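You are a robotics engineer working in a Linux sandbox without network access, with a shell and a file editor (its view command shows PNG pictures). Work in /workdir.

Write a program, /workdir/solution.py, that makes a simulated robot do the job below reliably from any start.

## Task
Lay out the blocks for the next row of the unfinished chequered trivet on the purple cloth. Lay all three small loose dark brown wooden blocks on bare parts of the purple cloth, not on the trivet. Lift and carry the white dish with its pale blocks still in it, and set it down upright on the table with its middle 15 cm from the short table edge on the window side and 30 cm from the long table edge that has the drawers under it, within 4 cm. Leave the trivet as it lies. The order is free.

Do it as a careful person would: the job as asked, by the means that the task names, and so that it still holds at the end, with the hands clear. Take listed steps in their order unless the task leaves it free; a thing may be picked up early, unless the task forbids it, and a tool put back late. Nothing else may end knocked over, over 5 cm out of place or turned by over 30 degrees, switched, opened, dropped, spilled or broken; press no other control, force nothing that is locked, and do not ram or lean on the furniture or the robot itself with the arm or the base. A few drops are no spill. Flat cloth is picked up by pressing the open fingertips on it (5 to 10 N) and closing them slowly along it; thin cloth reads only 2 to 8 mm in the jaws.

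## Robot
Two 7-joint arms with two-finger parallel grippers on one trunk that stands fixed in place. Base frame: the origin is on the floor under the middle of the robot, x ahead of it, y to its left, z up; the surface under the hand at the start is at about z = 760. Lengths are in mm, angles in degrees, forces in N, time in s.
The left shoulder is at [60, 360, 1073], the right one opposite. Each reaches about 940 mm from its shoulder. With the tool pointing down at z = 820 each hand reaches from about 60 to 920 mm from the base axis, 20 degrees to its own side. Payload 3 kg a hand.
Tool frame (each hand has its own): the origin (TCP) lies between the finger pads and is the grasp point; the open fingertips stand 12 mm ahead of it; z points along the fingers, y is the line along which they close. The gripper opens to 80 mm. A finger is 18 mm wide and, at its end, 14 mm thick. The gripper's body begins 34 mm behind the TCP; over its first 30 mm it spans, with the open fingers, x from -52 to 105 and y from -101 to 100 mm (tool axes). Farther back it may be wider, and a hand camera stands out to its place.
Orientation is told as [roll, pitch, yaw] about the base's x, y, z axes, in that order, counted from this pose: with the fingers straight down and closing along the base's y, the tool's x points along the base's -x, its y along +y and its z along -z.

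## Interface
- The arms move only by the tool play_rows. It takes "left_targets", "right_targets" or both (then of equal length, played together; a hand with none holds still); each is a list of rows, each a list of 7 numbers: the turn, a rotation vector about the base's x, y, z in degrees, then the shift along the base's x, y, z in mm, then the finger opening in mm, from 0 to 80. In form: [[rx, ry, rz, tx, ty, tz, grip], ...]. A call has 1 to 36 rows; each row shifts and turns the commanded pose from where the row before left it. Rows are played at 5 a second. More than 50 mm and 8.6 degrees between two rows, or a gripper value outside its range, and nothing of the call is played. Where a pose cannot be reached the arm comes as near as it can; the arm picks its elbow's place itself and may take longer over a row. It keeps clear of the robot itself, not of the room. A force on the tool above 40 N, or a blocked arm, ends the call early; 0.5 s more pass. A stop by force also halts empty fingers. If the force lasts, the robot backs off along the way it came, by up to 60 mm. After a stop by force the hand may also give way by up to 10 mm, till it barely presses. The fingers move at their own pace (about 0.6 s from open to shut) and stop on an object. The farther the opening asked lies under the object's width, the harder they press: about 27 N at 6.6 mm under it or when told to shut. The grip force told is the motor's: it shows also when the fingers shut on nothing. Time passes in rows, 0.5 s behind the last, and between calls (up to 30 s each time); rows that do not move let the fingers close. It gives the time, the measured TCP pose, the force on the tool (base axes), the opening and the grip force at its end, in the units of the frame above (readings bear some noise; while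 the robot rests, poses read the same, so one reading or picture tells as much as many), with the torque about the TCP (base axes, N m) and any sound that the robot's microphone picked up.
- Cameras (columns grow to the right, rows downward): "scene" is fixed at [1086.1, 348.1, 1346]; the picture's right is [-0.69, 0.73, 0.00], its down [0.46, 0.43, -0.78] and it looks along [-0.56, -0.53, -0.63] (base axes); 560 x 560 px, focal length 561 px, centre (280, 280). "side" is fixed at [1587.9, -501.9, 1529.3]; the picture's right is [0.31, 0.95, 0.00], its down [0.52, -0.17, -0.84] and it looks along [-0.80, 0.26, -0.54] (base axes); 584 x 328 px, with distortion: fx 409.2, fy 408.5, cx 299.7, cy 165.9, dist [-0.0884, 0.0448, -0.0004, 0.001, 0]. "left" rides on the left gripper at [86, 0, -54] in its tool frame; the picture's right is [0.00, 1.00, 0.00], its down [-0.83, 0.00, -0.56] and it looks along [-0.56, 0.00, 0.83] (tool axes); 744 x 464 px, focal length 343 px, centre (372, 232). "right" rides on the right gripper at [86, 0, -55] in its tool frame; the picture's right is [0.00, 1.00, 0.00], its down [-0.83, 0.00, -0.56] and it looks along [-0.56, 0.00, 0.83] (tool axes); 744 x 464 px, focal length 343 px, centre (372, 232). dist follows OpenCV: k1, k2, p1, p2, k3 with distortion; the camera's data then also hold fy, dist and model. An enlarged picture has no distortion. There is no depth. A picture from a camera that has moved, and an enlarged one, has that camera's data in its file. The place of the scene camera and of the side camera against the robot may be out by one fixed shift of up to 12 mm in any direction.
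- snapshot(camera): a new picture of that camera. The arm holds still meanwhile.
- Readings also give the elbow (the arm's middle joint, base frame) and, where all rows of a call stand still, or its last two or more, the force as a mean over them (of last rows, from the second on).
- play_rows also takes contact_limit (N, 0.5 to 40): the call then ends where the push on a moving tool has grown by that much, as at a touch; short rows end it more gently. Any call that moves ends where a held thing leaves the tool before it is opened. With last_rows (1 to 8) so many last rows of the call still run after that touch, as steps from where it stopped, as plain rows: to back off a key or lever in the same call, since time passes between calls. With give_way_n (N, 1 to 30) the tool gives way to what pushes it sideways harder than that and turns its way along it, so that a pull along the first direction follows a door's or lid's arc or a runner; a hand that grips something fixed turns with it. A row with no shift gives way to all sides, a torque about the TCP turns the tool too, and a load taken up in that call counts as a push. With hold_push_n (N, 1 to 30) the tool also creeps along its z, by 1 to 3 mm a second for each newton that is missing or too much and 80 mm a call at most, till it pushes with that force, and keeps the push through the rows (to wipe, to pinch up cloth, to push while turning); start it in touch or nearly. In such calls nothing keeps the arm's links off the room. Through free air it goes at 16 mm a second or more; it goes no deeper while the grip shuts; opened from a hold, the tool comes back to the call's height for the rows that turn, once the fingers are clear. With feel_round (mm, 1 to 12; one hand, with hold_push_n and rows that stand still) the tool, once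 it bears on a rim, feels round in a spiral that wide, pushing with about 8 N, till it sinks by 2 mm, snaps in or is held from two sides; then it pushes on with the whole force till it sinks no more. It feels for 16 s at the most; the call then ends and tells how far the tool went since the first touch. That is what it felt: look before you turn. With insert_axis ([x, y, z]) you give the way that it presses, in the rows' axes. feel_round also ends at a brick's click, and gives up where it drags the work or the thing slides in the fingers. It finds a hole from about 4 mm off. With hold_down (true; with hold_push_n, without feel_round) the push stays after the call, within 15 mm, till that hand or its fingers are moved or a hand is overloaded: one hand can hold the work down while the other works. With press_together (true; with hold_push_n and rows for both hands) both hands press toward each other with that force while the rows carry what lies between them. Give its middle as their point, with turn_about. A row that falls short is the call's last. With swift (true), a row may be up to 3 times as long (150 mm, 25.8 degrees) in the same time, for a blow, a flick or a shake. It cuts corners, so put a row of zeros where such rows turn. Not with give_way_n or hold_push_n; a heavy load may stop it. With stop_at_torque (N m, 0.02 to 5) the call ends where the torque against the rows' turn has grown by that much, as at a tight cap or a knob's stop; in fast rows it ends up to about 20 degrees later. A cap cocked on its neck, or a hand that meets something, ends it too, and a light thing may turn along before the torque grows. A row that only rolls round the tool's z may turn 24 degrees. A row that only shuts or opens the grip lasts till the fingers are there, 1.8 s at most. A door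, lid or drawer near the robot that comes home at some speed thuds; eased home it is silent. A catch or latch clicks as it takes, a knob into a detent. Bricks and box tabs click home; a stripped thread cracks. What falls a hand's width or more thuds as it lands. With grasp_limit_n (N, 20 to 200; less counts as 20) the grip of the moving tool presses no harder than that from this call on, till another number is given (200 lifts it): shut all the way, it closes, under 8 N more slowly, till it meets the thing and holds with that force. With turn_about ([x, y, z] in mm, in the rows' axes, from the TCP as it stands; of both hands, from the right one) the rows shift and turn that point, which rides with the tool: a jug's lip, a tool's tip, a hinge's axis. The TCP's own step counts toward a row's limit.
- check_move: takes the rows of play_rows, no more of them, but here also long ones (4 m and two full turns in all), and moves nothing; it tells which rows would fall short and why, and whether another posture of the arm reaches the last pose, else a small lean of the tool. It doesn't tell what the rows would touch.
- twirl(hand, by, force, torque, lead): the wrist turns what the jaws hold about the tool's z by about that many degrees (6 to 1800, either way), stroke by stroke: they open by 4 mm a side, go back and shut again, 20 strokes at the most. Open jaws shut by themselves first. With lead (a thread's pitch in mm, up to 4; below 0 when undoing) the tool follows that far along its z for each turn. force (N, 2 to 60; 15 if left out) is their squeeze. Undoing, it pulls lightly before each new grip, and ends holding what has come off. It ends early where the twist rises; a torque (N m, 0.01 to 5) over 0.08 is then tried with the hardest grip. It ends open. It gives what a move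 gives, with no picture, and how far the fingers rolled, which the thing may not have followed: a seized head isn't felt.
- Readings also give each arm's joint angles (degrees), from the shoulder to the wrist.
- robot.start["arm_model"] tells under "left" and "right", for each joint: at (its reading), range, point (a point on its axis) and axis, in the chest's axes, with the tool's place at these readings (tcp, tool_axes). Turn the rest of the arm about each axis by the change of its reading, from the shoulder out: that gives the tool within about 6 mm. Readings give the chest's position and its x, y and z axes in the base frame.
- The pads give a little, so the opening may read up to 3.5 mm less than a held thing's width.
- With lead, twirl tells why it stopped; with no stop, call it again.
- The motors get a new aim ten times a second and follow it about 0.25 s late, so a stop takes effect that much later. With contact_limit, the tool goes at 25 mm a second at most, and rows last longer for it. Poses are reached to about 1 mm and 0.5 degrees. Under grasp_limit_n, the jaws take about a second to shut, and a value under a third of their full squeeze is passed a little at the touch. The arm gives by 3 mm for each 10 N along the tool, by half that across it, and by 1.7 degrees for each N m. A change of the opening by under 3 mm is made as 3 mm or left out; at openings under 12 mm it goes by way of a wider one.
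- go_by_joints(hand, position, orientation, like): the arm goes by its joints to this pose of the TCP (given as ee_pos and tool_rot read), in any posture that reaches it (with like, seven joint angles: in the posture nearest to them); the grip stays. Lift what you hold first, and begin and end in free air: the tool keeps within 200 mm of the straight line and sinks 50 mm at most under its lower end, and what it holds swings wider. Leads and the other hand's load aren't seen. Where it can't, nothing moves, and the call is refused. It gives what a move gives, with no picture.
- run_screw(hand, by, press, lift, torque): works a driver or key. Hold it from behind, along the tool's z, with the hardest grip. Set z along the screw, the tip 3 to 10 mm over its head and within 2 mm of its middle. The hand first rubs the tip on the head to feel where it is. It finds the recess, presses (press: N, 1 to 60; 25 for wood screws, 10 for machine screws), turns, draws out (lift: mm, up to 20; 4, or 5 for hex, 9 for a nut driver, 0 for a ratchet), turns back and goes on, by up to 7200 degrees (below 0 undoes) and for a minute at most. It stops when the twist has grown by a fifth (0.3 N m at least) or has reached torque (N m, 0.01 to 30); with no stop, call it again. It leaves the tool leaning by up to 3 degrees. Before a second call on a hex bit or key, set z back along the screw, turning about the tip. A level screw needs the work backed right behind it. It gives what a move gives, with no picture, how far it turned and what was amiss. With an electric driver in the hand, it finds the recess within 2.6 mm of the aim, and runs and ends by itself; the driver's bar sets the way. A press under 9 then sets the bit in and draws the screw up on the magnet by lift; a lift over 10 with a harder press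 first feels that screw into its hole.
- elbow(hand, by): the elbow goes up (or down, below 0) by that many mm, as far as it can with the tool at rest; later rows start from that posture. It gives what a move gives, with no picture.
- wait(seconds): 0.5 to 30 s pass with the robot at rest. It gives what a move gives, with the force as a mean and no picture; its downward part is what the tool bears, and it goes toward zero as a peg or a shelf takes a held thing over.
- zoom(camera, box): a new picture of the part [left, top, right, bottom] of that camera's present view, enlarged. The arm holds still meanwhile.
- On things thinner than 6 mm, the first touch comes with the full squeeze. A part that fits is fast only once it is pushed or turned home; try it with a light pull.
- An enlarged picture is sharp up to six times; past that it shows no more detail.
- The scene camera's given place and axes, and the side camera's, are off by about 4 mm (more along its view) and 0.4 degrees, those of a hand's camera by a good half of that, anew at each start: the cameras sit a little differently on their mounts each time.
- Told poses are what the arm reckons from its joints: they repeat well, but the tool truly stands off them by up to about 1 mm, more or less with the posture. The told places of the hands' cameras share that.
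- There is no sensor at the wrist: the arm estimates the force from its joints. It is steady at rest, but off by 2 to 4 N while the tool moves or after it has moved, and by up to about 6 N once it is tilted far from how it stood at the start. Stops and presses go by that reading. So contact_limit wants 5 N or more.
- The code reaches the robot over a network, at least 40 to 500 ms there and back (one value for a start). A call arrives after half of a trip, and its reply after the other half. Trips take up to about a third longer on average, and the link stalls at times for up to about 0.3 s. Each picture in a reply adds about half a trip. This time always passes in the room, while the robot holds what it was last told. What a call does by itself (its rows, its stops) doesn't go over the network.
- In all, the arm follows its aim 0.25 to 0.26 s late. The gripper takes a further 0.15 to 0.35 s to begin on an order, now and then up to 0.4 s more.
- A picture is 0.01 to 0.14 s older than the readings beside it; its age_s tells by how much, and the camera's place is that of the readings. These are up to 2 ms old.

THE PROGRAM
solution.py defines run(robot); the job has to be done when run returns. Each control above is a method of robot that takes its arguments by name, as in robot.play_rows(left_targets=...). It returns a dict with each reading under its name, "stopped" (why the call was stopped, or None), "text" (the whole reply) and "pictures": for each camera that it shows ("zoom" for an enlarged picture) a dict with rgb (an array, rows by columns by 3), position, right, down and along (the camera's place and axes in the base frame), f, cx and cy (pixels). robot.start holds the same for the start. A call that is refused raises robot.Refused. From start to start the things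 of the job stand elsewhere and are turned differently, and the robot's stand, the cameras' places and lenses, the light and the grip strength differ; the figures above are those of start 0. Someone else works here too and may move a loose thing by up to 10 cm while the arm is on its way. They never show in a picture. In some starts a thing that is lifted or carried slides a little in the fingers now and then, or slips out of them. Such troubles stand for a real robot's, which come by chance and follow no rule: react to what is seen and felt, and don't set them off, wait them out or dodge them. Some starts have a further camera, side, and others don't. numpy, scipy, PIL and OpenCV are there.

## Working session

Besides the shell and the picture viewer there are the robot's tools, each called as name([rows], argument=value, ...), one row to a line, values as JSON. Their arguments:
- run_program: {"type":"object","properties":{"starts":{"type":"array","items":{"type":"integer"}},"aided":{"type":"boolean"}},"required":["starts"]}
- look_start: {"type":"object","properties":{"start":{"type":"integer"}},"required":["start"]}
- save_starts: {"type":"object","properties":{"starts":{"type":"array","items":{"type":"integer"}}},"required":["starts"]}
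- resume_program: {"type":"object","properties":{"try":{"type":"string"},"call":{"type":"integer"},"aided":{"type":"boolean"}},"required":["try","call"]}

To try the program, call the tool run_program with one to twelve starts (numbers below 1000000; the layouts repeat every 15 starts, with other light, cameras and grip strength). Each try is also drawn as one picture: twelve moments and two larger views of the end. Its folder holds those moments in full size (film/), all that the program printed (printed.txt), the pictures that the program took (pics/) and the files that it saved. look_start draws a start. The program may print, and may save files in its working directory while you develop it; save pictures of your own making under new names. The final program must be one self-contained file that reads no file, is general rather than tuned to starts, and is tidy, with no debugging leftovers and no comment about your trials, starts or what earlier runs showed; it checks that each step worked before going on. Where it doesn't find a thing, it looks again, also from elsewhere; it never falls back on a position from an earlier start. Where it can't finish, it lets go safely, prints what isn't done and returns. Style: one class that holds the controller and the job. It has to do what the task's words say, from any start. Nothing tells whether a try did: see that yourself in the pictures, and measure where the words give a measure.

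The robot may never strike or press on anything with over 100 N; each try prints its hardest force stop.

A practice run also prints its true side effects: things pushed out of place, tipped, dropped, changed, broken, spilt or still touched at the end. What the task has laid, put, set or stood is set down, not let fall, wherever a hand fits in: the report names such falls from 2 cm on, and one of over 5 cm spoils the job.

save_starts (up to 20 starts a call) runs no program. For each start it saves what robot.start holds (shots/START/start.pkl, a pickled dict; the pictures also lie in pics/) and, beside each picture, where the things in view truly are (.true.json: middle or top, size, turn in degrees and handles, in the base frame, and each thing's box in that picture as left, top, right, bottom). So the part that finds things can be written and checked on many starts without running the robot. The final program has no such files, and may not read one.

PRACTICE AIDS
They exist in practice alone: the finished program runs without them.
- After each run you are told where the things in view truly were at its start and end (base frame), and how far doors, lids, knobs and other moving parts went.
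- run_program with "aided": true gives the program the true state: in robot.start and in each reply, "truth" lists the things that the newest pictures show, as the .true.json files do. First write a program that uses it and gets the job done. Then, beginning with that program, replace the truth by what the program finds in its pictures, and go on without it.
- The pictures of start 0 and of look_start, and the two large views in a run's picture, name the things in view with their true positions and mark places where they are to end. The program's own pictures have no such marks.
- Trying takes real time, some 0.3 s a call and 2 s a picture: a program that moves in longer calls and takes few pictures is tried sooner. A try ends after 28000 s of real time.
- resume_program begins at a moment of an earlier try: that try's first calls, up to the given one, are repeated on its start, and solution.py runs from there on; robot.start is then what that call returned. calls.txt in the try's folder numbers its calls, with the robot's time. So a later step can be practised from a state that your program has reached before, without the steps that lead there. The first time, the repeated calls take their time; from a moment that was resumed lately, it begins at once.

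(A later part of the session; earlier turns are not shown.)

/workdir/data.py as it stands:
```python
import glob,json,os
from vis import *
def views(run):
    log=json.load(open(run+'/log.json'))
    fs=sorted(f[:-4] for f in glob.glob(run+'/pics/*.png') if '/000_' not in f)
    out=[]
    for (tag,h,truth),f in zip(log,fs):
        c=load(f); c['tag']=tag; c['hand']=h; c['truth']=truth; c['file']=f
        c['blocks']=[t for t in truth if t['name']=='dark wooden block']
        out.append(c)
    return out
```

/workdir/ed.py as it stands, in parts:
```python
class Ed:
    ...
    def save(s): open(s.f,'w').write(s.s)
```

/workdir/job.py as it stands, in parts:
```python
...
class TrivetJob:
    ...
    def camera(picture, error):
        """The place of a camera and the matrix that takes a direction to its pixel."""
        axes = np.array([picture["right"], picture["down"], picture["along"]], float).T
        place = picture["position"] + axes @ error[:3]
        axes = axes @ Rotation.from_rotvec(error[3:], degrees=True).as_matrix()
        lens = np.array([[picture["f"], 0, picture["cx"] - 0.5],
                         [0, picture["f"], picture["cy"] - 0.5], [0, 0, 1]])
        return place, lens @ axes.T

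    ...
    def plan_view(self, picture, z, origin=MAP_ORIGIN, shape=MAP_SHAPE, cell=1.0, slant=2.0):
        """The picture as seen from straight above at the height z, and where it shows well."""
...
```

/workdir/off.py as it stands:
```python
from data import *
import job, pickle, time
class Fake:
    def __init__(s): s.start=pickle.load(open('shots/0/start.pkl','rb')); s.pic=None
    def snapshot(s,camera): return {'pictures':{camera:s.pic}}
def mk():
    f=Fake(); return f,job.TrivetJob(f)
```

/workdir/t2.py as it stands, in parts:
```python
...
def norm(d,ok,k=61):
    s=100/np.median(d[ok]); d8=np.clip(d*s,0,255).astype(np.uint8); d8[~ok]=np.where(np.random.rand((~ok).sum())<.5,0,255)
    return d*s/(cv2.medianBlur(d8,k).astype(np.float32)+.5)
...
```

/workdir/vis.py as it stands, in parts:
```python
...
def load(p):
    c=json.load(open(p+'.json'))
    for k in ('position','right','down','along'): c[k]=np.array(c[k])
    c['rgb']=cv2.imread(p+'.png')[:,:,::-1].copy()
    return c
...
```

View /workdir/runs/024_start2011/film.png

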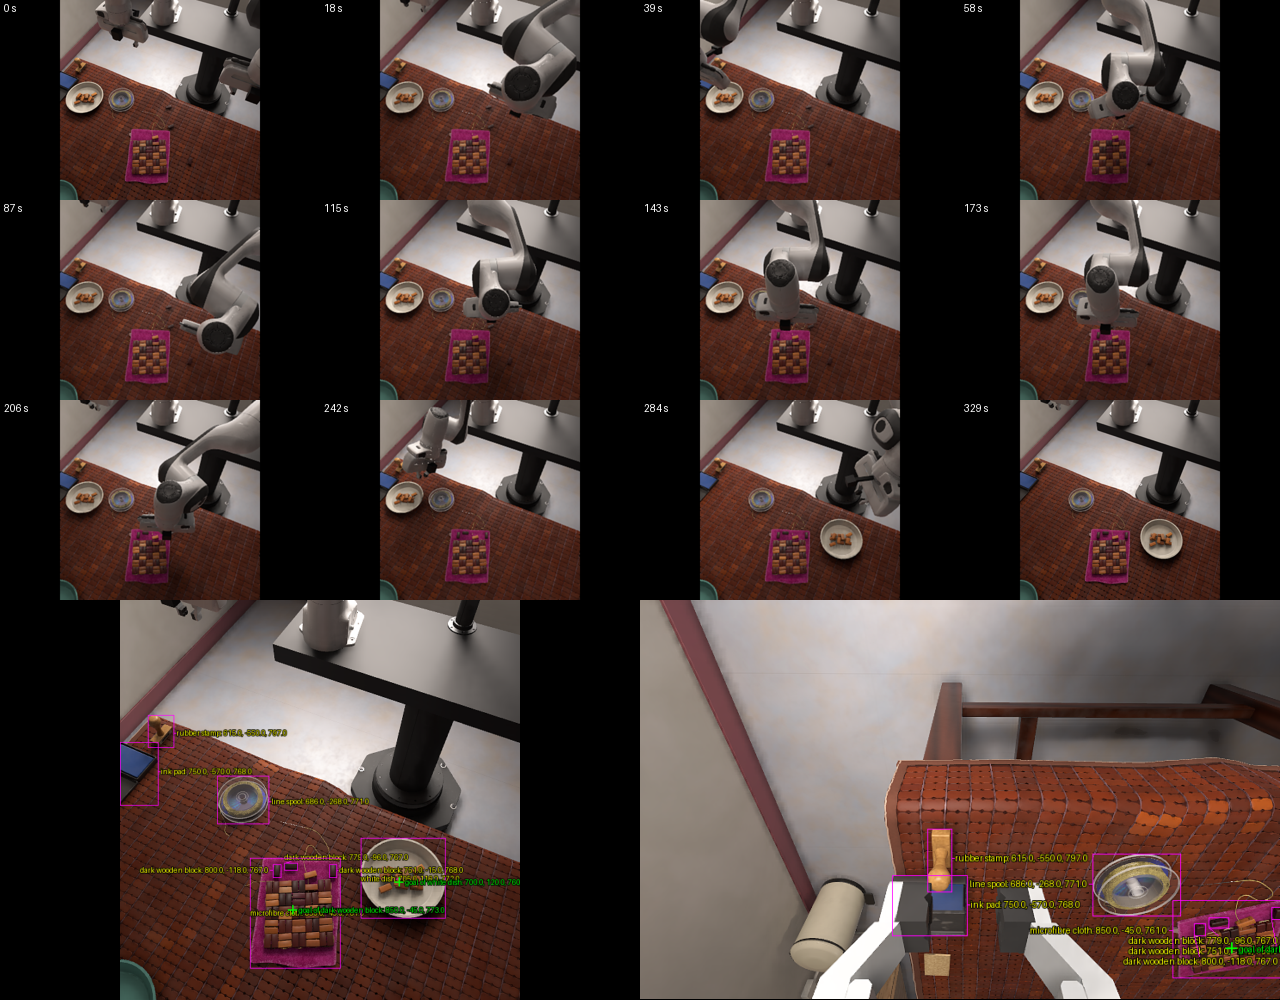

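run_program(starts=[2015,2016,2017,2018,2019], aided=false)

```text
start 2015: the program ran to its end; ended at 339 s after 130 calls; force stops 0; side effects: none; picture: runs/025_start2015/film.png
truly, at the start (base frame, mm): dark wooden block middle [898.0, 95.0, 764.0], turned -10.0 degrees; microfibre cloth middle [850.0, -95.0, 761.0], its own corners [[910.0, 15.0, 762.0], [727.0, -61.0, 762.0], [789.0, -207.0, 762.0], [974.0, -126.0, 762.0]], 100% lying open; dark wooden block middle [668.0, -36.0, 764.0], turned 53.0 degrees; dark wooden block middle [668.0, 39.0, 764.0], turned -152.0 degrees; white dish middle [750.0, -470.0, 772.0], turned 180.0 degrees; bamboo mat top [1300.0, -260.0, 760.0], turned -180.0 degrees; line spool middle [686.0, -318.0, 771.0], turned 180.0 degrees; threading needle middle [690.0, -192.0, 761.0], turned -80.0 degrees; block pair middle [787.0, -67.0, 767.0], turned to -0.1 degrees (shut 0.0, open 16.0); block pair middle [810.0, -54.0, 767.0], turned to -0.1 degrees (shut 0.0, open 16.0); block pair middle [832.0, -42.0, 767.0], turned to -1.5 degrees (shut 0.0, open 16.0); block pair middle [855.0, -30.0, 767.0], turned to 0.0 degrees (shut 0.0, open 16.0); working line middle [732.0, -117.0, 762.0]; inner strung block middle [801.0, -88.0, 766.0], turned -62.0 degrees; outer strung block middle [779.0, -102.0, 766.0], turned -48.0 degrees; block pair middle [878.0, -18.0, 767.0], turned to 0.1 degrees (shut 0.0, open 16.0)
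truly, at the end (base frame, mm): dark wooden block middle [750.0, -67.0, 768.0], turned 23.0 degrees; microfibre cloth middle [850.0, -95.0, 761.0], its own corners [[910.0, 15.0, 762.0], [727.0, -61.0, 762.0], [789.0, -207.0, 762.0], [974.0, -126.0, 762.0]], 100% lying open; dark wooden block middle [797.0, -166.0, 767.0], turned 22.0 degrees; dark wooden block middle [776.0, -144.0, 767.0], turned -68.0 degrees; white dish middle [704.0, 64.0, 772.0], turned 176.0 degrees; bamboo mat top [1300.0, -260.0, 760.0], turned -180.0 degrees; rubber stamp middle [615.0, -600.0, 797.0], turned -180.0 degrees; ink pad middle [750.0, -620.0, 768.0], turned -90.0 degrees; line spool middle [686.0, -318.0, 771.0], turned 180.0 degrees
truly, parts that move: block pair turns from 0 (shut) to 16 (open) degrees: -0.1 at the start, -0.1 to -0 on the way, -0 at the end; block pair turns from 0 (shut) to 16 (open) degrees: -0.1 at the start, -0.1 to -0 on the way, -0 at the end; block pair turns from 0 (shut) to 16 (open) degrees: -1.5 at the start, -1.5 to -1.5 on the way, -1.5 at the end; block pair turns from 0 (shut) to 16 (open) degrees: 0 at the start, 0 to 0.1 on the way, 0.1 at the end; block pair turns from 0 (shut) to 16 (open) degrees: 0.1 at the start, 0.1 to 0.1 on the way, 0.1 at the end; block pair turns from 0 (shut) to 16 (open) degrees: -0.1 at the start, -0.1 to -0 on the way, -0 at the end; block pair turns from 0 (shut) to 16 (open) degrees: -0.8 at the start, -0.8 to -0.8 on the way, -0.8 at the end; block pair turns from 0 (shut) to 16 (open) degrees: 0 at the start, 0 to 0 on the way, 0 at the end
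Done: the blocks lie on the cloth and the dish stands at its place.

start 2016: the program ran to its end; ended at 396 s after 164 calls; force stops 0; side effects: none; picture: runs/025_start2016/film.png
truly, at the start (base frame, mm): dark wooden block middle [823.0, 126.0, 764.0], turned -122.0 degrees; microfibre cloth middle [850.0, -45.0, 761.0], its own corners [[910.0, 65.0, 762.0], [727.0, -11.0, 762.0], [789.0, -157.0, 762.0], [974.0, -76.0, 762.0]], 100% lying open; dark wooden block middle [883.0, 91.0, 764.0], turned 164.0 degrees; dark wooden block middle [705.0, 163.0, 764.0], turned -37.0 degrees; white dish middle [750.0, -420.0, 772.0], turned 180.0 degrees; line spool middle [686.0, -269.0, 771.0], turned 180.0 degrees; threading needle middle [690.0, -143.0, 761.0], turned -80.0 degrees; spool line middle [745.0, -283.0, 764.0]; pale wooden block middle [716.0, -397.0, 768.0], turned -33.0 degrees; pale wooden block middle [747.0, -394.0, 776.0], turned 7.0 degrees; pale wooden block middle [740.0, -397.0, 768.0], turned -69.0 degrees; pale wooden block middle [741.0, -418.0, 776.0], turned 32.0 degrees; pale wooden block middle [753.0, -388.0, 768.0], turned -68.0 degrees; pale wooden block middle [736.0, -426.0, 768.0], turned -69.0 degrees; rubber stamp middle [615.0, -550.0, 797.0], turned 180.0 degrees; working line middle [732.0, -68.0, 762.0]
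truly, at the end (base frame, mm): dark wooden block middle [777.0, -98.0, 767.0], turned -66.0 degrees; microfibre cloth middle [850.0, -45.0, 761.0], its own corners [[910.0, 65.0, 762.0], [727.0, -11.0, 762.0], [789.0, -157.0, 762.0], [974.0, -76.0, 762.0]], 100% lying open; dark wooden block middle [749.0, -14.0, 768.0], turned -157.0 degrees; dark wooden block middle [798.0, -120.0, 767.0], turned 24.0 degrees; white dish middle [709.0, 118.0, 772.0], turned 176.0 degrees; rubber stamp middle [615.0, -550.0, 797.0], turned 180.0 degrees; ink pad middle [750.0, -570.0, 768.0], turned -90.0 degrees; line spool middle [686.0, -269.0, 771.0], turned 180.0 degrees
truly, parts that move: block pair turns from 0 (shut) to 16 (open) degrees: -1.5 at the start, -1.5 to -1.5 on the way, -1.5 at the end; block pair turns from 0 (shut) to 16 (open) degrees: 0 at the start, 0 to 0.1 on the way, 0.1 at the end; block pair turns from 0 (shut) to 16 (open) degrees: -0.1 at the start, -0.1 to -0 on the way, -0 at the end; block pair turns from 0 (shut) to 16 (open) degrees: 0.1 at the start, 0.1 to 0.1 on the way, 0.1 at the end; block pair turns from 0 (shut) to 16 (open) degrees: 0.1 at the start, 0.1 to 0.1 on the way, 0.1 at the end; block pair turns from 0 (shut) to 16 (open) degrees: 0 at the start, 0 to 0 on the way, 0 at the end; block pair turns from 0 (shut) to 16 (open) degrees: -0.1 at the start, -0.1 to -0 on the way, -0 at the end; block pair turns from 0 (shut) to 16 (open) degrees: -0.8 at the start, -0.8 to -0.8 on the way, -0.8 at the end
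Done: the blocks lie on the cloth and the dish stands at its place.

start 2017: the program ran to its end; ended at 388 s after 133 calls; force stops 0; side effects: none; picture: runs/025_start2017/film.png
truly, at the start (base frame, mm): dark wooden block middle [704.0, 263.0, 764.0], turned 174.0 degrees; microfibre cloth middle [850.0, 55.0, 761.0], its own corners [[910.0, 165.0, 762.0], [727.0, 89.0, 762.0], [789.0, -57.0, 762.0], [974.0, 24.0, 762.0]], 100% lying open; dark wooden block middle [675.0, 222.0, 764.0], turned -132.0 degrees; dark wooden block middle [646.0, 73.0, 764.0], turned 28.0 degrees; white dish middle [750.0, -320.0, 772.0], turned 180.0 degrees; bamboo mat top [1300.0, -110.0, 760.0], turned -180.0 degrees; line spool middle [686.0, -168.0, 771.0], turned 180.0 degrees; pale wooden block middle [717.0, -297.0, 768.0], turned -32.0 degrees; pale wooden block middle [748.0, -294.0, 776.0], turned 8.0 degrees; spool line middle [745.0, -183.0, 764.0]; pale wooden block middle [741.0, -317.0, 776.0], turned 32.0 degrees; pale wooden block middle [740.0, -297.0, 768.0], turned -69.0 degrees; pale wooden block middle [753.0, -287.0, 768.0], turned -68.0 degrees; pale wooden block middle [736.0, -325.0, 768.0], turned -69.0 degrees; pale wooden block middle [761.0, -326.0, 776.0], turned 15.0 degrees; pale wooden block middle [751.0, -322.0, 768.0], turned -66.0 degrees
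truly, at the end (base frame, mm): dark wooden block middle [790.0, 8.0, 767.0], turned -157.0 degrees; microfibre cloth middle [850.0, 55.0, 761.0], its own corners [[910.0, 165.0, 762.0], [727.0, 89.0, 762.0], [789.0, -57.0, 762.0], [974.0, 24.0, 762.0]], 100% lying open; dark wooden block middle [752.0, 83.0, 768.0], turned -156.0 degrees; dark wooden block middle [803.0, -27.0, 767.0], turned 22.0 degrees; white dish middle [708.0, 217.0, 772.0], turned -174.0 degrees; bamboo mat top [1300.0, -110.0, 760.0], turned -180.0 degrees; rubber stamp middle [615.0, -450.0, 797.0], turned -180.0 degrees; ink pad middle [750.0, -470.0, 768.0], turned -90.0 degrees; pale wooden block middle [672.0, 236.0, 768.0], turned -18.0 degrees; pale wooden block middle [700.0, 244.0, 776.0], turned 12.0 degrees; pale wooden block middle [705.0, 254.0, 768.0], turned -63.0 degrees
truly, parts that move: block pair turns from 0 (shut) to 16 (open) degrees: -0.1 at the start, -0.1 to -0 on the way, -0 at the end; block pair turns from 0 (shut) to 16 (open) degrees: -0.1 at the start, -0.1 to -0.1 on the way, -0.1 at the end; block pair turns from 0 (shut) to 16 (open) degrees: -1.5 at the start, -1.5 to -1.5 on the way, -1.5 at the end; block pair turns from 0 (shut) to 16 (open) degrees: 0 at the start, 0 to 0.1 on the way, 0.1 at the end; block pair turns from 0 (shut) to 16 (open) degrees: 0.1 at the start, 0.1 to 0.1 on the way, 0.1 at the end; block pair turns from 0 (shut) to 16 (open) degrees: -0.1 at the start, -0.1 to -0.1 on the way, -0.1 at the end; block pair turns from 0 (shut) to 16 (open) degrees: -0.8 at the start, -0.8 to -0.8 on the way, -0.8 at the end; block pair turns from 0 (shut) to 16 (open) degrees: 0.1 at the start, 0.1 to 0.1 on the way, 0.1 at the end
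Done: the blocks lie on the cloth and the dish stands at its place.

start 2018: the program ran to its end; ended at 382 s after 136 calls; force stops 0; side effects: none; picture: runs/025_start2018/film.png
truly, at the start (base frame, mm): dark wooden block middle [719.0, -71.0, 764.0], turned -136.0 degrees; microfibre cloth middle [900.0, -95.0, 761.0], its own corners [[960.0, 15.0, 762.0], [777.0, -61.0, 762.0], [839.0, -207.0, 762.0], [1024.0, -126.0, 762.0]], 100% lying open; dark wooden block middle [821.0, 29.0, 764.0], turned -146.0 degrees; dark wooden block middle [641.0, -176.0, 764.0], turned -67.0 degrees; white dish middle [800.0, -470.0, 772.0], turned 180.0 degrees; bamboo mat top [1350.0, -261.0, 760.0], turned 180.0 degrees; line spool middle [736.0, -319.0, 771.0], turned 180.0 degrees; threading needle middle [740.0, -193.0, 761.0], turned -80.0 degrees; block pair middle [837.0, -67.0, 767.0], turned to -0.1 degrees (shut 0.0, open 16.0); block pair middle [860.0, -55.0, 767.0], turned to -0.1 degrees (shut 0.0, open 16.0); block pair middle [882.0, -43.0, 767.0], turned to -1.5 degrees (shut 0.0, open 16.0); spool line middle [795.0, -333.0, 764.0]; block pair middle [905.0, -30.0, 767.0], turned to 0.0 degrees (shut 0.0, open 16.0); working line middle [782.0, -118.0, 762.0]; outer strung block middle [828.0, -102.0, 766.0], turned -48.0 degrees; block pair middle [928.0, -18.0, 767.0], turned to 0.1 degrees (shut 0.0, open 16.0)
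truly, at the end (base frame, mm): dark wooden block middle [849.0, -171.0, 767.0], turned -157.0 degrees; microfibre cloth middle [900.0, -95.0, 761.0], its own corners [[960.0, 15.0, 762.0], [777.0, -61.0, 762.0], [839.0, -207.0, 762.0], [1024.0, -126.0, 762.0]], 100% lying open; dark wooden block middle [827.0, -145.0, 767.0], turned 113.0 degrees; dark wooden block middle [801.0, -67.0, 768.0], turned 23.0 degrees; white dish middle [755.0, 66.0, 772.0], turned 176.0 degrees; bamboo mat top [1350.0, -261.0, 760.0], turned 180.0 degrees; rubber stamp middle [665.0, -600.0, 797.0], turned 180.0 degrees; line spool middle [736.0, -319.0, 771.0], turned 180.0 degrees; ink pad middle [799.0, -620.0, 768.0], turned -90.0 degrees
truly, parts that move: block pair turns from 0 (shut) to 16 (open) degrees: -0.1 at the start, -0.1 to -0 on the way, -0 at the end; block pair turns from 0 (shut) to 16 (open) degrees: -0.1 at the start, -0.1 to -0 on the way, -0 at the end; block pair turns from 0 (shut) to 16 (open) degrees: -1.5 at the start, -1.5 to -1.5 on the way, -1.5 at the end; block pair turns from 0 (shut) to 16 (open) degrees: 0 at the start, 0 to 0.1 on the way, 0.1 at the end; block pair turns from 0 (shut) to 16 (open) degrees: 0.1 at the start, 0.1 to 0.1 on the way, 0.1 at the end; block pair turns from 0 (shut) to 16 (open) degrees: -0.1 at the start, -0.1 to -0 on the way, -0 at the end; block pair turns from 0 (shut) to 16 (open) degrees: -0.8 at the start, -0.8 to -0.8 on the way, -0.8 at the end; block pair turns from 0 (shut) to 16 (open) degrees: 0 at the start, 0 to 0 on the way, 0 at the end
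Done: the blocks lie on the cloth and the dish stands at its place.

start 2019: the program ran to its end; ended at 275 s after 123 calls; force stops 0; side effects: none; picture: runs/025_start2019/film.png
truly, at the start (base frame, mm): dark wooden block middle [667.0, -13.0, 764.0], turned -164.0 degrees; microfibre cloth middle [850.0, -95.0, 761.0], its own corners [[910.0, 15.0, 762.0], [727.0, -61.0, 762.0], [789.0, -207.0, 762.0], [974.0, -126.0, 762.0]], 100% lying open; dark wooden block middle [717.0, 67.0, 764.0], turned 171.0 degrees; dark wooden block middle [612.0, -80.0, 764.0], turned -113.0 degrees; white dish middle [750.0, -470.0, 772.0], turned 180.0 degrees; line spool middle [686.0, -319.0, 771.0], turned 180.0 degrees; threading needle middle [690.0, -193.0, 761.0], turned -80.0 degrees; spool line middle [745.0, -333.0, 764.0]; working line middle [732.0, -118.0, 762.0]; pale wooden block middle [716.0, -447.0, 768.0], turned -33.0 degrees; pale wooden block middle [747.0, -444.0, 776.0], turned 7.0 degrees; pale wooden block middle [740.0, -447.0, 768.0], turned -69.0 degrees; pale wooden block middle [753.0, -438.0, 768.0], turned -68.0 degrees; pale wooden block middle [740.0, -468.0, 776.0], turned 32.0 degrees; pale wooden block middle [736.0, -476.0, 768.0], turned -69.0 degrees; outer strung block middle [778.0, -102.0, 766.0], turned -48.0 degrees
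truly, at the end (base frame, mm): dark wooden block middle [776.0, -146.0, 767.0], turned 113.0 degrees; microfibre cloth middle [850.0, -95.0, 761.0], its own corners [[910.0, 15.0, 762.0], [727.0, -61.0, 762.0], [789.0, -207.0, 762.0], [974.0, -126.0, 762.0]], 100% lying open; dark wooden block middle [749.0, -69.0, 768.0], turned -158.0 degrees; dark wooden block middle [799.0, -170.0, 767.0], turned -157.0 degrees; white dish middle [705.0, 66.0, 772.0], turned 175.0 degrees; rubber stamp middle [615.0, -600.0, 797.0], turned 180.0 degrees; ink pad middle [749.0, -620.0, 768.0], turned -90.0 degrees; line spool middle [686.0, -319.0, 771.0], turned 180.0 degrees; spool line middle [745.0, -333.0, 764.0]
truly, parts that move: block pair turns from 0 (shut) to 16 (open) degrees: -1.5 at the start, -1.5 to -1.5 on the way, -1.5 at the end; block pair turns from 0 (shut) to 16 (open) degrees: 0 at the start, 0 to 0.1 on the way, 0.1 at the end; block pair turns from 0 (shut) to 16 (open) degrees: -0.1 at the start, -0.1 to -0 on the way, -0 at the end; block pair turns from 0 (shut) to 16 (open) degrees: 0.1 at the start, 0.1 to 0.1 on the way, 0.1 at the end; block pair turns from 0 (shut) to 16 (open) degrees: -0.1 at the start, -0.1 to -0 on the way, -0 at the end; block pair turns from 0 (shut) to 16 (open) degrees: -0.8 at the start, -0.8 to -0.8 on the way, -0.8 at the end; block pair turns from 0 (shut) to 16 (open) degrees: 0 at the start, 0 to 0 on the way, 0 at the end; block pair turns from 0 (shut) to 16 (open) degrees: -0.1 at the start, -0.1 to -0 on the way, -0 at the end
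Done: the blocks lie on the cloth and the dish stands at its place.
```

run_program(starts=[2020,2021,2022,2023,2024], aided=false)

```text
start 2020: the program ran to its end; ended at 301 s after 126 calls; force stops 0; side effects: none; picture: runs/026_start2020/film.png
truly, at the start (base frame, mm): dark wooden block middle [708.0, 67.0, 764.0], turned -119.0 degrees; microfibre cloth middle [850.0, 5.0, 761.0], its own corners [[910.0, 115.0, 762.0], [727.0, 39.0, 762.0], [789.0, -107.0, 762.0], [974.0, -26.0, 762.0]], 100% lying open; dark wooden block middle [667.0, 130.0, 764.0], turned 124.0 degrees; dark wooden block middle [784.0, 151.0, 764.0], turned -138.0 degrees; white dish middle [750.0, -370.0, 772.0], turned 180.0 degrees; bamboo mat top [1300.0, -161.0, 760.0], turned 180.0 degrees; line spool middle [686.0, -219.0, 771.0], turned 180.0 degrees; pale wooden block middle [717.0, -347.0, 768.0], turned -33.0 degrees; spool line middle [745.0, -233.0, 764.0]; pale wooden block middle [747.0, -344.0, 776.0], turned 7.0 degrees; pale wooden block middle [740.0, -347.0, 768.0], turned -69.0 degrees; pale wooden block middle [741.0, -368.0, 776.0], turned 32.0 degrees; pale wooden block middle [753.0, -338.0, 768.0], turned -68.0 degrees; threading needle middle [690.0, -93.0, 761.0], turned -80.0 degrees; pale wooden block middle [736.0, -376.0, 768.0], turned -69.0 degrees; rubber stamp middle [615.0, -500.0, 797.0], turned 180.0 degrees
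truly, at the end (base frame, mm): dark wooden block middle [798.0, -66.0, 767.0], turned -157.0 degrees; microfibre cloth middle [850.0, 5.0, 761.0], its own corners [[910.0, 115.0, 762.0], [727.0, 39.0, 762.0], [789.0, -107.0, 762.0], [974.0, -26.0, 762.0]], 100% lying open; dark wooden block middle [779.0, -45.0, 767.0], turned 113.0 degrees; dark wooden block middle [750.0, 33.0, 768.0], turned -157.0 degrees; white dish middle [704.0, 168.0, 772.0], turned 177.0 degrees; rubber stamp middle [615.0, -500.0, 797.0], turned 180.0 degrees; ink pad middle [750.0, -520.0, 768.0], turned -90.0 degrees
truly, parts that move: block pair turns from 0 (shut) to 16 (open) degrees: -0.1 at the start, -0.1 to -0 on the way, -0 at the end; block pair turns from 0 (shut) to 16 (open) degrees: -1.5 at the start, -1.5 to -1.5 on the way, -1.5 at the end; block pair turns from 0 (shut) to 16 (open) degrees: -0.1 at the start, -0.1 to -0 on the way, -0 at the end; block pair turns from 0 (shut) to 16 (open) degrees: 0 at the start, 0 to 0.1 on the way, 0.1 at the end; block pair turns from 0 (shut) to 16 (open) degrees: 0.1 at the start, 0.1 to 0.1 on the way, 0.1 at the end; block pair turns from 0 (shut) to 16 (open) degrees: -0.1 at the start, -0.1 to -0 on the way, -0 at the end; block pair turns from 0 (shut) to 16 (open) degrees: -0.8 at the start, -0.8 to -0.8 on the way, -0.8 at the end; block pair turns from 0 (shut) to 16 (open) degrees: 0 at the start, 0 to 0 on the way, 0 at the end
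Done: the blocks lie on the cloth and the dish stands at its place.

start 2021: the program ran to its end; ended at 370 s after 148 calls; force stops 0; side effects: none; picture: runs/026_start2021/film.png
truly, at the start (base frame, mm): dark wooden block middle [677.0, 95.0, 764.0], turned 155.0 degrees; microfibre cloth middle [850.0, -95.0, 761.0], its own corners [[910.0, 15.0, 762.0], [727.0, -61.0, 762.0], [789.0, -207.0, 762.0], [974.0, -126.0, 762.0]], 100% lying open; dark wooden block middle [904.0, 63.0, 764.0], turned 100.0 degrees; dark wooden block middle [749.0, 87.0, 764.0], turned 86.0 degrees; white dish middle [750.0, -470.0, 772.0], turned 180.0 degrees; bamboo mat top [1300.0, -261.0, 760.0], turned 180.0 degrees; line spool middle [686.0, -319.0, 771.0], turned 180.0 degrees; threading needle middle [690.0, -193.0, 761.0], turned -80.0 degrees; spool line middle [745.0, -333.0, 764.0]; working line middle [732.0, -118.0, 762.0]; pale wooden block middle [716.0, -447.0, 768.0], turned -33.0 degrees; outer strung block middle [778.0, -102.0, 766.0], turned -48.0 degrees; pale wooden block middle [747.0, -444.0, 776.0], turned 7.0 degrees; pale wooden block middle [740.0, -447.0, 768.0], turned -69.0 degrees; pale wooden block middle [753.0, -438.0, 768.0], turned -68.0 degrees; pale wooden block middle [740.0, -468.0, 776.0], turned 32.0 degrees
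truly, at the end (base frame, mm): dark wooden block middle [797.0, -170.0, 767.0], turned -157.0 degrees; microfibre cloth middle [850.0, -95.0, 761.0], its own corners [[910.0, 15.0, 762.0], [727.0, -61.0, 762.0], [789.0, -207.0, 762.0], [974.0, -126.0, 762.0]], 100% lying open; dark wooden block middle [756.0, -66.0, 767.0], turned 21.0 degrees; dark wooden block middle [779.0, -147.0, 767.0], turned 112.0 degrees; white dish middle [703.0, 65.0, 772.0], turned 175.0 degrees; bamboo mat top [1300.0, -261.0, 760.0], turned 180.0 degrees; rubber stamp middle [615.0, -600.0, 797.0], turned 180.0 degrees; ink pad middle [749.0, -620.0, 768.0], turned -90.0 degrees; line spool middle [686.0, -319.0, 771.0], turned 180.0 degrees; spool line middle [745.0, -333.0, 764.0]
truly, parts that move: block pair turns from 0 (shut) to 16 (open) degrees: -1.5 at the start, -1.5 to -1.5 on the way, -1.5 at the end; block pair turns from 0 (shut) to 16 (open) degrees: 0 at the start, 0 to 0.1 on the way, 0.1 at the end; block pair turns from 0 (shut) to 16 (open) degrees: -0.1 at the start, -0.1 to -0 on the way, -0 at the end; block pair turns from 0 (shut) to 16 (open) degrees: 0.1 at the start, 0.1 to 0.1 on the way, 0.1 at the end; block pair turns from 0 (shut) to 16 (open) degrees: -0.1 at the start, -0.1 to -0 on the way, -0 at the end; block pair turns from 0 (shut) to 16 (open) degrees: -0.8 at the start, -0.8 to -0.8 on the way, -0.8 at the end; block pair turns from 0 (shut) to 16 (open) degrees: 0 at the start, 0 to 0 on the way, 0 at the end; block pair turns from 0 (shut) to 16 (open) degrees: -0.1 at the start, -0.1 to -0 on the way, -0 at the end
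Done: the blocks lie on the cloth and the dish stands at its place.

start 2022: the program ran to its end; ended at 421 s after 164 calls; force stops 0; side effects: none; picture: runs/026_start2022/film.png
truly, at the start (base frame, mm): dark wooden block middle [915.0, 166.0, 764.0], turned 171.0 degrees; microfibre cloth middle [850.0, -45.0, 761.0], its own corners [[910.0, 65.0, 762.0], [727.0, -11.0, 762.0], [789.0, -157.0, 762.0], [974.0, -76.0, 762.0]], 100% lying open; dark wooden block middle [797.0, 97.0, 764.0], turned -30.0 degrees; dark wooden block middle [790.0, 156.0, 764.0], turned 38.0 degrees; white dish middle [750.0, -420.0, 772.0], turned 180.0 degrees; bamboo mat top [1300.0, -211.0, 760.0], turned 180.0 degrees; line spool middle [686.0, -269.0, 771.0], turned 180.0 degrees; threading needle middle [690.0, -143.0, 761.0], turned -80.0 degrees; spool line middle [745.0, -283.0, 764.0]; pale wooden block middle [716.0, -397.0, 768.0], turned -33.0 degrees; pale wooden block middle [747.0, -394.0, 776.0], turned 7.0 degrees; pale wooden block middle [740.0, -397.0, 768.0], turned -69.0 degrees; pale wooden block middle [753.0, -388.0, 768.0], turned -68.0 degrees; pale wooden block middle [741.0, -418.0, 776.0], turned 32.0 degrees; pale wooden block middle [736.0, -426.0, 768.0], turned -69.0 degrees; pale wooden block middle [751.0, -423.0, 768.0], turned -66.0 degrees
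truly, at the end (base frame, mm): dark wooden block middle [750.0, -15.0, 768.0], turned -156.0 degrees; microfibre cloth middle [850.0, -45.0, 761.0], its own corners [[910.0, 65.0, 762.0], [727.0, -11.0, 762.0], [789.0, -157.0, 762.0], [974.0, -76.0, 762.0]], 100% lying open; dark wooden block middle [797.0, -118.0, 767.0], turned 23.0 degrees; dark wooden block middle [781.0, -99.0, 767.0], turned 113.0 degrees; white dish middle [703.0, 115.0, 772.0], turned 177.0 degrees; bamboo mat top [1300.0, -211.0, 760.0], turned 180.0 degrees; rubber stamp middle [615.0, -550.0, 797.0], turned 180.0 degrees; ink pad middle [750.0, -570.0, 768.0], turned -90.0 degrees; line spool middle [686.0, -269.0, 771.0], turned 180.0 degrees
truly, parts that move: block pair turns from 0 (shut) to 16 (open) degrees: -1.5 at the start, -1.5 to -1.5 on the way, -1.5 at the end; block pair turns from 0 (shut) to 16 (open) degrees: 0 at the start, 0 to 0.1 on the way, 0.1 at the end; block pair turns from 0 (shut) to 16 (open) degrees: -0.1 at the start, -0.1 to -0 on the way, -0 at the end; block pair turns from 0 (shut) to 16 (open) degrees: 0.1 at the start, 0.1 to 0.1 on the way, 0.1 at the end; right table drawer slides from 0 (shut) to 300 (open) mm: 0 at the start, 0 to 0 on the way, 0 at the end; block pair turns from 0 (shut) to 16 (open) degrees: 0.1 at the start, 0.1 to 0.1 on the way, 0.1 at the end; block pair turns from 0 (shut) to 16 (open) degrees: 0 at the start, 0 to 0 on the way, 0 at the end; block pair turns from 0 (shut) to 16 (open) degrees: -0.1 at the start, -0.1 to -0 on the way, -0 at the end
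Done: the blocks lie on the cloth and the dish stands at its place.

start 2023: the program ran to its end; ended at 334 s after 126 calls; force stops 0; side effects: none; picture: runs/026_start2023/film.png
truly, at the start (base frame, mm): dark wooden block middle [661.0, 47.0, 764.0], turned -29.0 degrees; microfibre cloth middle [850.0, -45.0, 761.0], its own corners [[910.0, 65.0, 762.0], [727.0, -11.0, 762.0], [789.0, -157.0, 762.0], [974.0, -76.0, 762.0]], 100% lying open; dark wooden block middle [725.0, 83.0, 764.0], turned 108.0 degrees; dark wooden block middle [622.0, 106.0, 764.0], turned -169.0 degrees; white dish middle [750.0, -420.0, 772.0], turned 180.0 degrees; bamboo mat top [1300.0, -210.0, 760.0], turned -180.0 degrees; line spool middle [686.0, -268.0, 771.0], turned 180.0 degrees; threading needle middle [690.0, -142.0, 761.0], turned -80.0 degrees; spool line middle [745.0, -283.0, 764.0]; pale wooden block middle [717.0, -397.0, 768.0], turned -32.0 degrees; working line middle [732.0, -67.0, 762.0]; pale wooden block middle [748.0, -394.0, 776.0], turned 8.0 degrees; pale wooden block middle [740.0, -397.0, 768.0], turned -69.0 degrees; pale wooden block middle [741.0, -417.0, 776.0], turned 32.0 degrees; pale wooden block middle [753.0, -387.0, 768.0], turned -68.0 degrees; pale wooden block middle [736.0, -425.0, 768.0], turned -69.0 degrees
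truly, at the end (base frame, mm): dark wooden block middle [799.0, -123.0, 767.0], turned 22.0 degrees; microfibre cloth middle [850.0, -45.0, 761.0], its own corners [[910.0, 65.0, 762.0], [727.0, -11.0, 762.0], [789.0, -157.0, 762.0], [974.0, -76.0, 762.0]], 100% lying open; dark wooden block middle [753.0, -15.0, 768.0], turned 22.0 degrees; dark wooden block middle [779.0, -102.0, 767.0], turned 113.0 degrees; white dish middle [703.0, 115.0, 772.0], turned 174.0 degrees; rubber stamp middle [615.0, -550.0, 797.0], turned -180.0 degrees; ink pad middle [750.0, -570.0, 768.0], turned -90.0 degrees; line spool middle [686.0, -268.0, 771.0], turned 180.0 degrees
truly, parts that move: block pair turns from 0 (shut) to 16 (open) degrees: -1.5 at the start, -1.5 to -1.5 on the way, -1.5 at the end; block pair turns from 0 (shut) to 16 (open) degrees: 0 at the start, 0 to 0.1 on the way, 0.1 at the end; block pair turns from 0 (shut) to 16 (open) degrees: -0.1 at the start, -0.1 to -0 on the way, -0 at the end; block pair turns from 0 (shut) to 16 (open) degrees: 0.1 at the start, 0.1 to 0.1 on the way, 0.1 at the end; block pair turns from 0 (shut) to 16 (open) degrees: 0.1 at the start, 0.1 to 0.1 on the way, 0.1 at the end; block pair turns from 0 (shut) to 16 (open) degrees: 0 at the start, 0 to 0 on the way, 0 at the end; block pair turns from 0 (shut) to 16 (open) degrees: -0.1 at the start, -0.1 to -0 on the way, -0 at the end; block pair turns from 0 (shut) to 16 (open) degrees: -0.8 at the start, -0.8 to -0.8 on the way, -0.8 at the end
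Done: the blocks lie on the cloth and the dish stands at its place.

start 2024: the program ran to its end; ended at 357 s after 131 calls; force stops 0; side effects: none; picture: runs/026_start2024/film.png
truly, at the start (base frame, mm): dark wooden block middle [830.0, 148.0, 764.0], turned 64.0 degrees; microfibre cloth middle [850.0, 5.0, 761.0], its own corners [[910.0, 115.0, 762.0], [727.0, 39.0, 762.0], [789.0, -107.0, 762.0], [974.0, -26.0, 762.0]], 100% lying open; dark wooden block middle [653.0, 150.0, 764.0], turned 32.0 degrees; dark wooden block middle [627.0, 196.0, 764.0], turned 131.0 degrees; white dish middle [750.0, -370.0, 772.0], turned 180.0 degrees; bamboo mat top [1300.0, -160.0, 760.0], turned -180.0 degrees; line spool middle [686.0, -218.0, 771.0], turned 180.0 degrees; threading needle middle [690.0, -92.0, 761.0], turned -80.0 degrees; spool line middle [745.0, -233.0, 764.0]; working line middle [732.0, -17.0, 762.0]; line tail middle [836.0, -87.0, 764.0]; pale wooden block middle [748.0, -344.0, 776.0], turned 8.0 degrees; outer strung block middle [779.0, -2.0, 766.0], turned -48.0 degrees; pale wooden block middle [717.0, -347.0, 768.0], turned -32.0 degrees; block pair middle [836.0, -58.0, 767.0], turned to -0.1 degrees (shut 0.0, open 16.0); pale wooden block middle [753.0, -337.0, 768.0], turned -68.0 degrees
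truly, at the end (base frame, mm): dark wooden block middle [752.0, 34.0, 768.0], turned 23.0 degrees; microfibre cloth middle [850.0, 5.0, 761.0], its own corners [[910.0, 115.0, 762.0], [727.0, 39.0, 762.0], [789.0, -107.0, 762.0], [974.0, -26.0, 762.0]], 100% lying open; dark wooden block middle [799.0, -71.0, 767.0], turned 22.0 degrees; dark wooden block middle [782.0, -49.0, 767.0], turned 113.0 degrees; white dish middle [704.0, 165.0, 772.0], turned 176.0 degrees; bamboo mat top [1300.0, -160.0, 760.0], turned -180.0 degrees; rubber stamp middle [615.0, -500.0, 797.0], turned -180.0 degrees; ink pad middle [750.0, -520.0, 768.0], turned -90.0 degrees
truly, parts that move: block pair turns from 0 (shut) to 16 (open) degrees: -0.1 at the start, -0.1 to -0 on the way, -0 at the end; block pair turns from 0 (shut) to 16 (open) degrees: -0.1 at the start, -0.1 to -0 on the way, -0 at the end; block pair turns from 0 (shut) to 16 (open) degrees: -1.5 at the start, -1.5 to -1.5 on the way, -1.5 at the end; block pair turns from 0 (shut) to 16 (open) degrees: -0.1 at the start, -0.1 to -0 on the way, -0 at the end; block pair turns from 0 (shut) to 16 (open) degrees: 0 at the start, 0 to 0.1 on the way, 0.1 at the end; block pair turns from 0 (shut) to 16 (open) degrees: 0.1 at the start, 0.1 to 0.1 on the way, 0.1 at the end; block pair turns from 0 (shut) to 16 (open) degrees: -0.1 at the start, -0.1 to -0 on the way, -0 at the end; block pair turns from 0 (shut) to 16 (open) degrees: -0.8 at the start, -0.8 to -0.8 on the way, -0.8 at the end
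Done: the blocks lie on the cloth and the dish stands at its place.
```

```bash
cd /workdir; cat last.py; ls runs/026_start2024 runs/026_start2024/film | head -40; ls runs/026_start2024/pics | tail -12; cat > chk.py <<'EOF'
import numpy as np
R={
2010:((850,-95),[(748,-70,-158),(781,-151,-67),(800,-172,-157)],(704,67)),
2011:((850,-45),[(779,-96,113),(751,-15,-157),(800,-118,23)],(705,116)),
2012:((850,5),[(752,32,23),(800,-70,23),(781,-50,-67)],(703,165)),
2013:((850,5),[(752,31,22),(797,-70,23),(778,-48,-68)],(701,164)),
2014:((850,5),[(779,-44,-68),(752,33,24),(797,-68,22)],(703,166)),
2015:((850,-95),[(750,-67,23),(797,-166,22),(776,-144,-68)],(704,64)),
2016:((850,-45),[(777,-98,-66),(749,-14,-157),(798,-120,24)],(709,118)),
2017:((850,55),[(790,8,-157),(752,83,-156),(803,-27,22)],(708,217)),
2018:((900,-95),[(849,-171,-157),(827,-145,113),(801,-67,23)],(755,66)),
2019:((850,-95),[(776,-146,113),(749,-69,-158),(799,-170,-157)],(705,66)),
2020:((850,5),[(798,-66,-157),(779,-45,113),(750,33,-157)],(704,168)),
2021:((850,-95),[(797,-170,-157),(756,-66,21),(779,-147,112)],(703,65)),
2022:((850,-45),[(750,-15,-156),(797,-118,23),(781,-99,113)],(703,115)),
2023:((850,-45),[(799,-123,22),(753,-15,22),(779,-102,113)],(703,115)),
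2024:((850,5),[(752,34,23),(799,-71,22),(782,-49,113)],(704,165))}
P=np.array([[60,110],[-123,34],[-61,-112],[124,-31]],float)
for s,(C,B,D) in R.items():
    C=np.array(C); m=[]
    for x,y,a in B:
        u=np.array([np.cos(np.radians(a)),np.sin(np.radians(a))]); v=np.array([-u[1],u[0]])
        cs=[np.array([x,y])-C+i*12.5*u+j*6.5*v for i in(-1,1) for j in (-1,1)]
        d=[]
        for p,q in zip(P,np.roll(P,-1,0)):
            n=np.array([-(q-p)[1],(q-p)[0]]); n/=np.linalg.norm(n)
            d+= [(c-p)@n for c in cs]
        m.append(round(min(d),1))
    print(s,'inside cloth edge by',m,'dish off by %.1f'%np.linalg.norm(np.array(D)-C-[-150,165]))
EOF
python3 chk.py
```

```text
import sys,glob
from off import *
# plan view of the cloth from the last close cloth picture of each run
ims=[]
f,J=mk()
for run in sys.argv[1:]:
    fs=sorted(x[:-4] for x in glob.glob(f'runs/{run}/pics/*right.png'))
    m=cv2.imread(f'runs/{run}/maps.png') if glob.glob(f'runs/{run}/maps.png') else None
    c=load(fs[-2]); c['error']=np.zeros(6)
    rgb,seen=J.plan_view(c,762.7); p=J.points_of(J.is_purple(rgb)&seen)
    o=np.array([np.percentile(p[:,0],1)-15,np.median(p[p[:,0]<p[:,0].min()+70][:,1])-110])
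    rgb,_=J.plan_view(c,767,o,(240,400),.5); im=rgb.astype(np.uint8); cv2.putText(im,run,(2,12),0,.45,(255,255,0)); ims.append(im)
ims+=[ims[0]*0]*(-len(ims)%3)
save('v/a.png',np.vstack([np.hstack(ims[i:i+3]) for i in range(0,len(ims),3)]))
runs/026_start2024:
calls.txt
film
film.png
pics
printed.txt
solution.py

runs/026_start2024/film:
00_0s.png
01_20s.png
02_40s.png
03_72s.png
04_98s.png
05_124s.png
06_147s.png
07_180s.png
08_216s.png
09_259s.png
10_310s.png
11_357s.png
149_right.json
149_right.png
151_right.json
151_right.png
153_right.json
153_right.png
156_right.json
156_right.png
158_right.json
158_right.png
160_right.json
160_right.png
2010 inside cloth edge by [np.float64(3.2), np.float64(8.0), np.float64(11.3)] dish off by 5.0
2011 inside cloth edge by [np.float64(8.1), np.float64(6.3), np.float64(12.9)] dish off by 6.4
2012 inside cloth edge by [np.float64(7.8), np.float64(12.1), np.float64(8.4)] dish off by 5.8
2013 inside cloth edge by [np.float64(7.3), np.float64(9.3), np.float64(6.2)] dish off by 6.1
2014 inside cloth edge by [np.float64(8.7), np.float64(8.1), np.float64(10.0)] dish off by 5.0
2015 inside cloth edge by [np.float64(6.3), np.float64(10.8), np.float64(5.9)] dish off by 7.2
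2016 inside cloth edge by [np.float64(5.3), np.float64(4.6), np.float64(10.1)] dish off by 9.2
2017 inside cloth edge by [np.float64(13.8), np.float64(8.1), np.float64(12.0)] dish off by 8.5
2018 inside cloth edge by [np.float64(10.8), np.float64(6.7), np.float64(7.2)] dish off by 6.4
2019 inside cloth edge by [np.float64(5.4), np.float64(4.5), np.float64(11.2)] dish off by 6.4
2020 inside cloth edge by [np.float64(11.8), np.float64(8.5), np.float64(6.3)] dish off by 4.5
2021 inside cloth edge by [np.float64(9.3), np.float64(8.9), np.float64(7.5)] dish off by 5.8
2022 inside cloth edge by [np.float64(5.7), np.float64(10.1), np.float64(8.8)] dish off by 5.8
2023 inside cloth edge by [np.float64(9.9), np.float64(7.0), np.float64(5.8)] dish off by 5.8
2024 inside cloth edge by [np.float64(7.6), np.float64(10.7), np.float64(9.7)] dish off by 6.4
```

```bash
cd /workdir; cat > last2.py <<'EOF'
import sys,glob
from off import *
f,J=mk()
Cs={2010:(850,-95),2011:(850,-45),2012:(850,5),2013:(850,5),2014:(850,5),2015:(850,-95),2016:(850,-45),2017:(850,55),2018:(900,-95),2019:(850,-95),2020:(850,5),2021:(850,-95),2022:(850,-45),2023:(850,-45),2024:(850,5)}
ims=[]
for s,C in Cs.items():
    run=glob.glob(f'runs/02[456]_start{s}')[0]
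    fs=sorted(x[:-4] for x in glob.glob(f'{run}/pics/*right.png'))
    best=None
    for fn in fs[-9:]:
        c=load(fn); c['error']=np.zeros(6)
        o=np.array(C)+[-140,-125]
        rgb,seen=J.plan_view(c,767,o,(250,400),.5)
        sc=seen.mean()*1000-c['position'][2]
        if best is None or sc>=best[0]: best=(sc,rgb)
    im=np.clip(best[1]*1.3,0,255).astype(np.uint8); cv2.putText(im,str(s),(2,14),0,.5,(255,255,0)); ims.append(im)
save('v/a.png',np.vstack([np.hstack(ims[i:i+3]) for i in range(0,len(ims),3)]))
EOF
python3 last2.py; cmp job.py solution.py && echo same; grep -n "open(\|truth\|pickle\|imwrite\|import " solution.py; grep -n "#" solution.py
```

```text
same
7:import itertools
8:from collections import namedtuple
10:import cv2
11:import numpy as np
12:from scipy.optimize import least_squares
13:from scipy.spatial.transform import Rotation
18:# The robot.
21:EASY_STRETCH, FULL_STRETCH = 704.0, 716.0       # from the shoulder to the wrist
22:YAW_RANGE = (-192.0, 100.0)                     # of the left hand, from the line of its arm
25:SIGHT_LINE = np.array([-0.43, 0.0, 0.903])      # middle of the view that the fingers leave free
26:FINGER_ROW = 318                                # picture row at which the fingers begin
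29:                + [(x, y, -38.0) for x in (70, 105) for y in (-22, 0, 22)])     # its underside
32:# The things.
39:DISH_FROM_EDGES = (150.0, 300.0)                # the window's short one, the drawers' long one
41:# The handling.
44:RIM_LEAN, WALL_LEAN = 32.0, 36.0                # of the tool: at the table, and under way
46:# The map of the table, one cell a millimetre.
68:        self.plain = np.zeros(MAP_SHAPE, bool)      # bare mat, as last seen
69:        self.purple = np.zeros(MAP_SHAPE, bool)     # bare cloth, as last seen
70:        self.outline = np.zeros(MAP_SHAPE, bool)    # the whole cloth
73:        self.misses = []                            # where a thing was sought or gripped in vain
77:        self.rim_radius = DISH_RADIUS + 1           # as the pictures show it
80:    # ------------------------------------------------------------------ geometry
146:    # ------------------------------------------------------------------ motion
214:    # ------------------------------------------------------------------ pictures
410:    # ------------------------------------------------------------------ finding the table's corner
456:    # ------------------------------------------------------------------ finding cloth and blocks
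618:    # ------------------------------------------------------------------ planning for the blocks
737:    # ------------------------------------------------------------------ handling the blocks
837:    # ------------------------------------------------------------------ the dish
1003:            self.grip(hand, 12)         # wider open, the outer finger would meet the table
1050:    # ------------------------------------------------------------------ the job
1076:            for _ in range(3):      # a round in which nothing has to be carried is the last check
```

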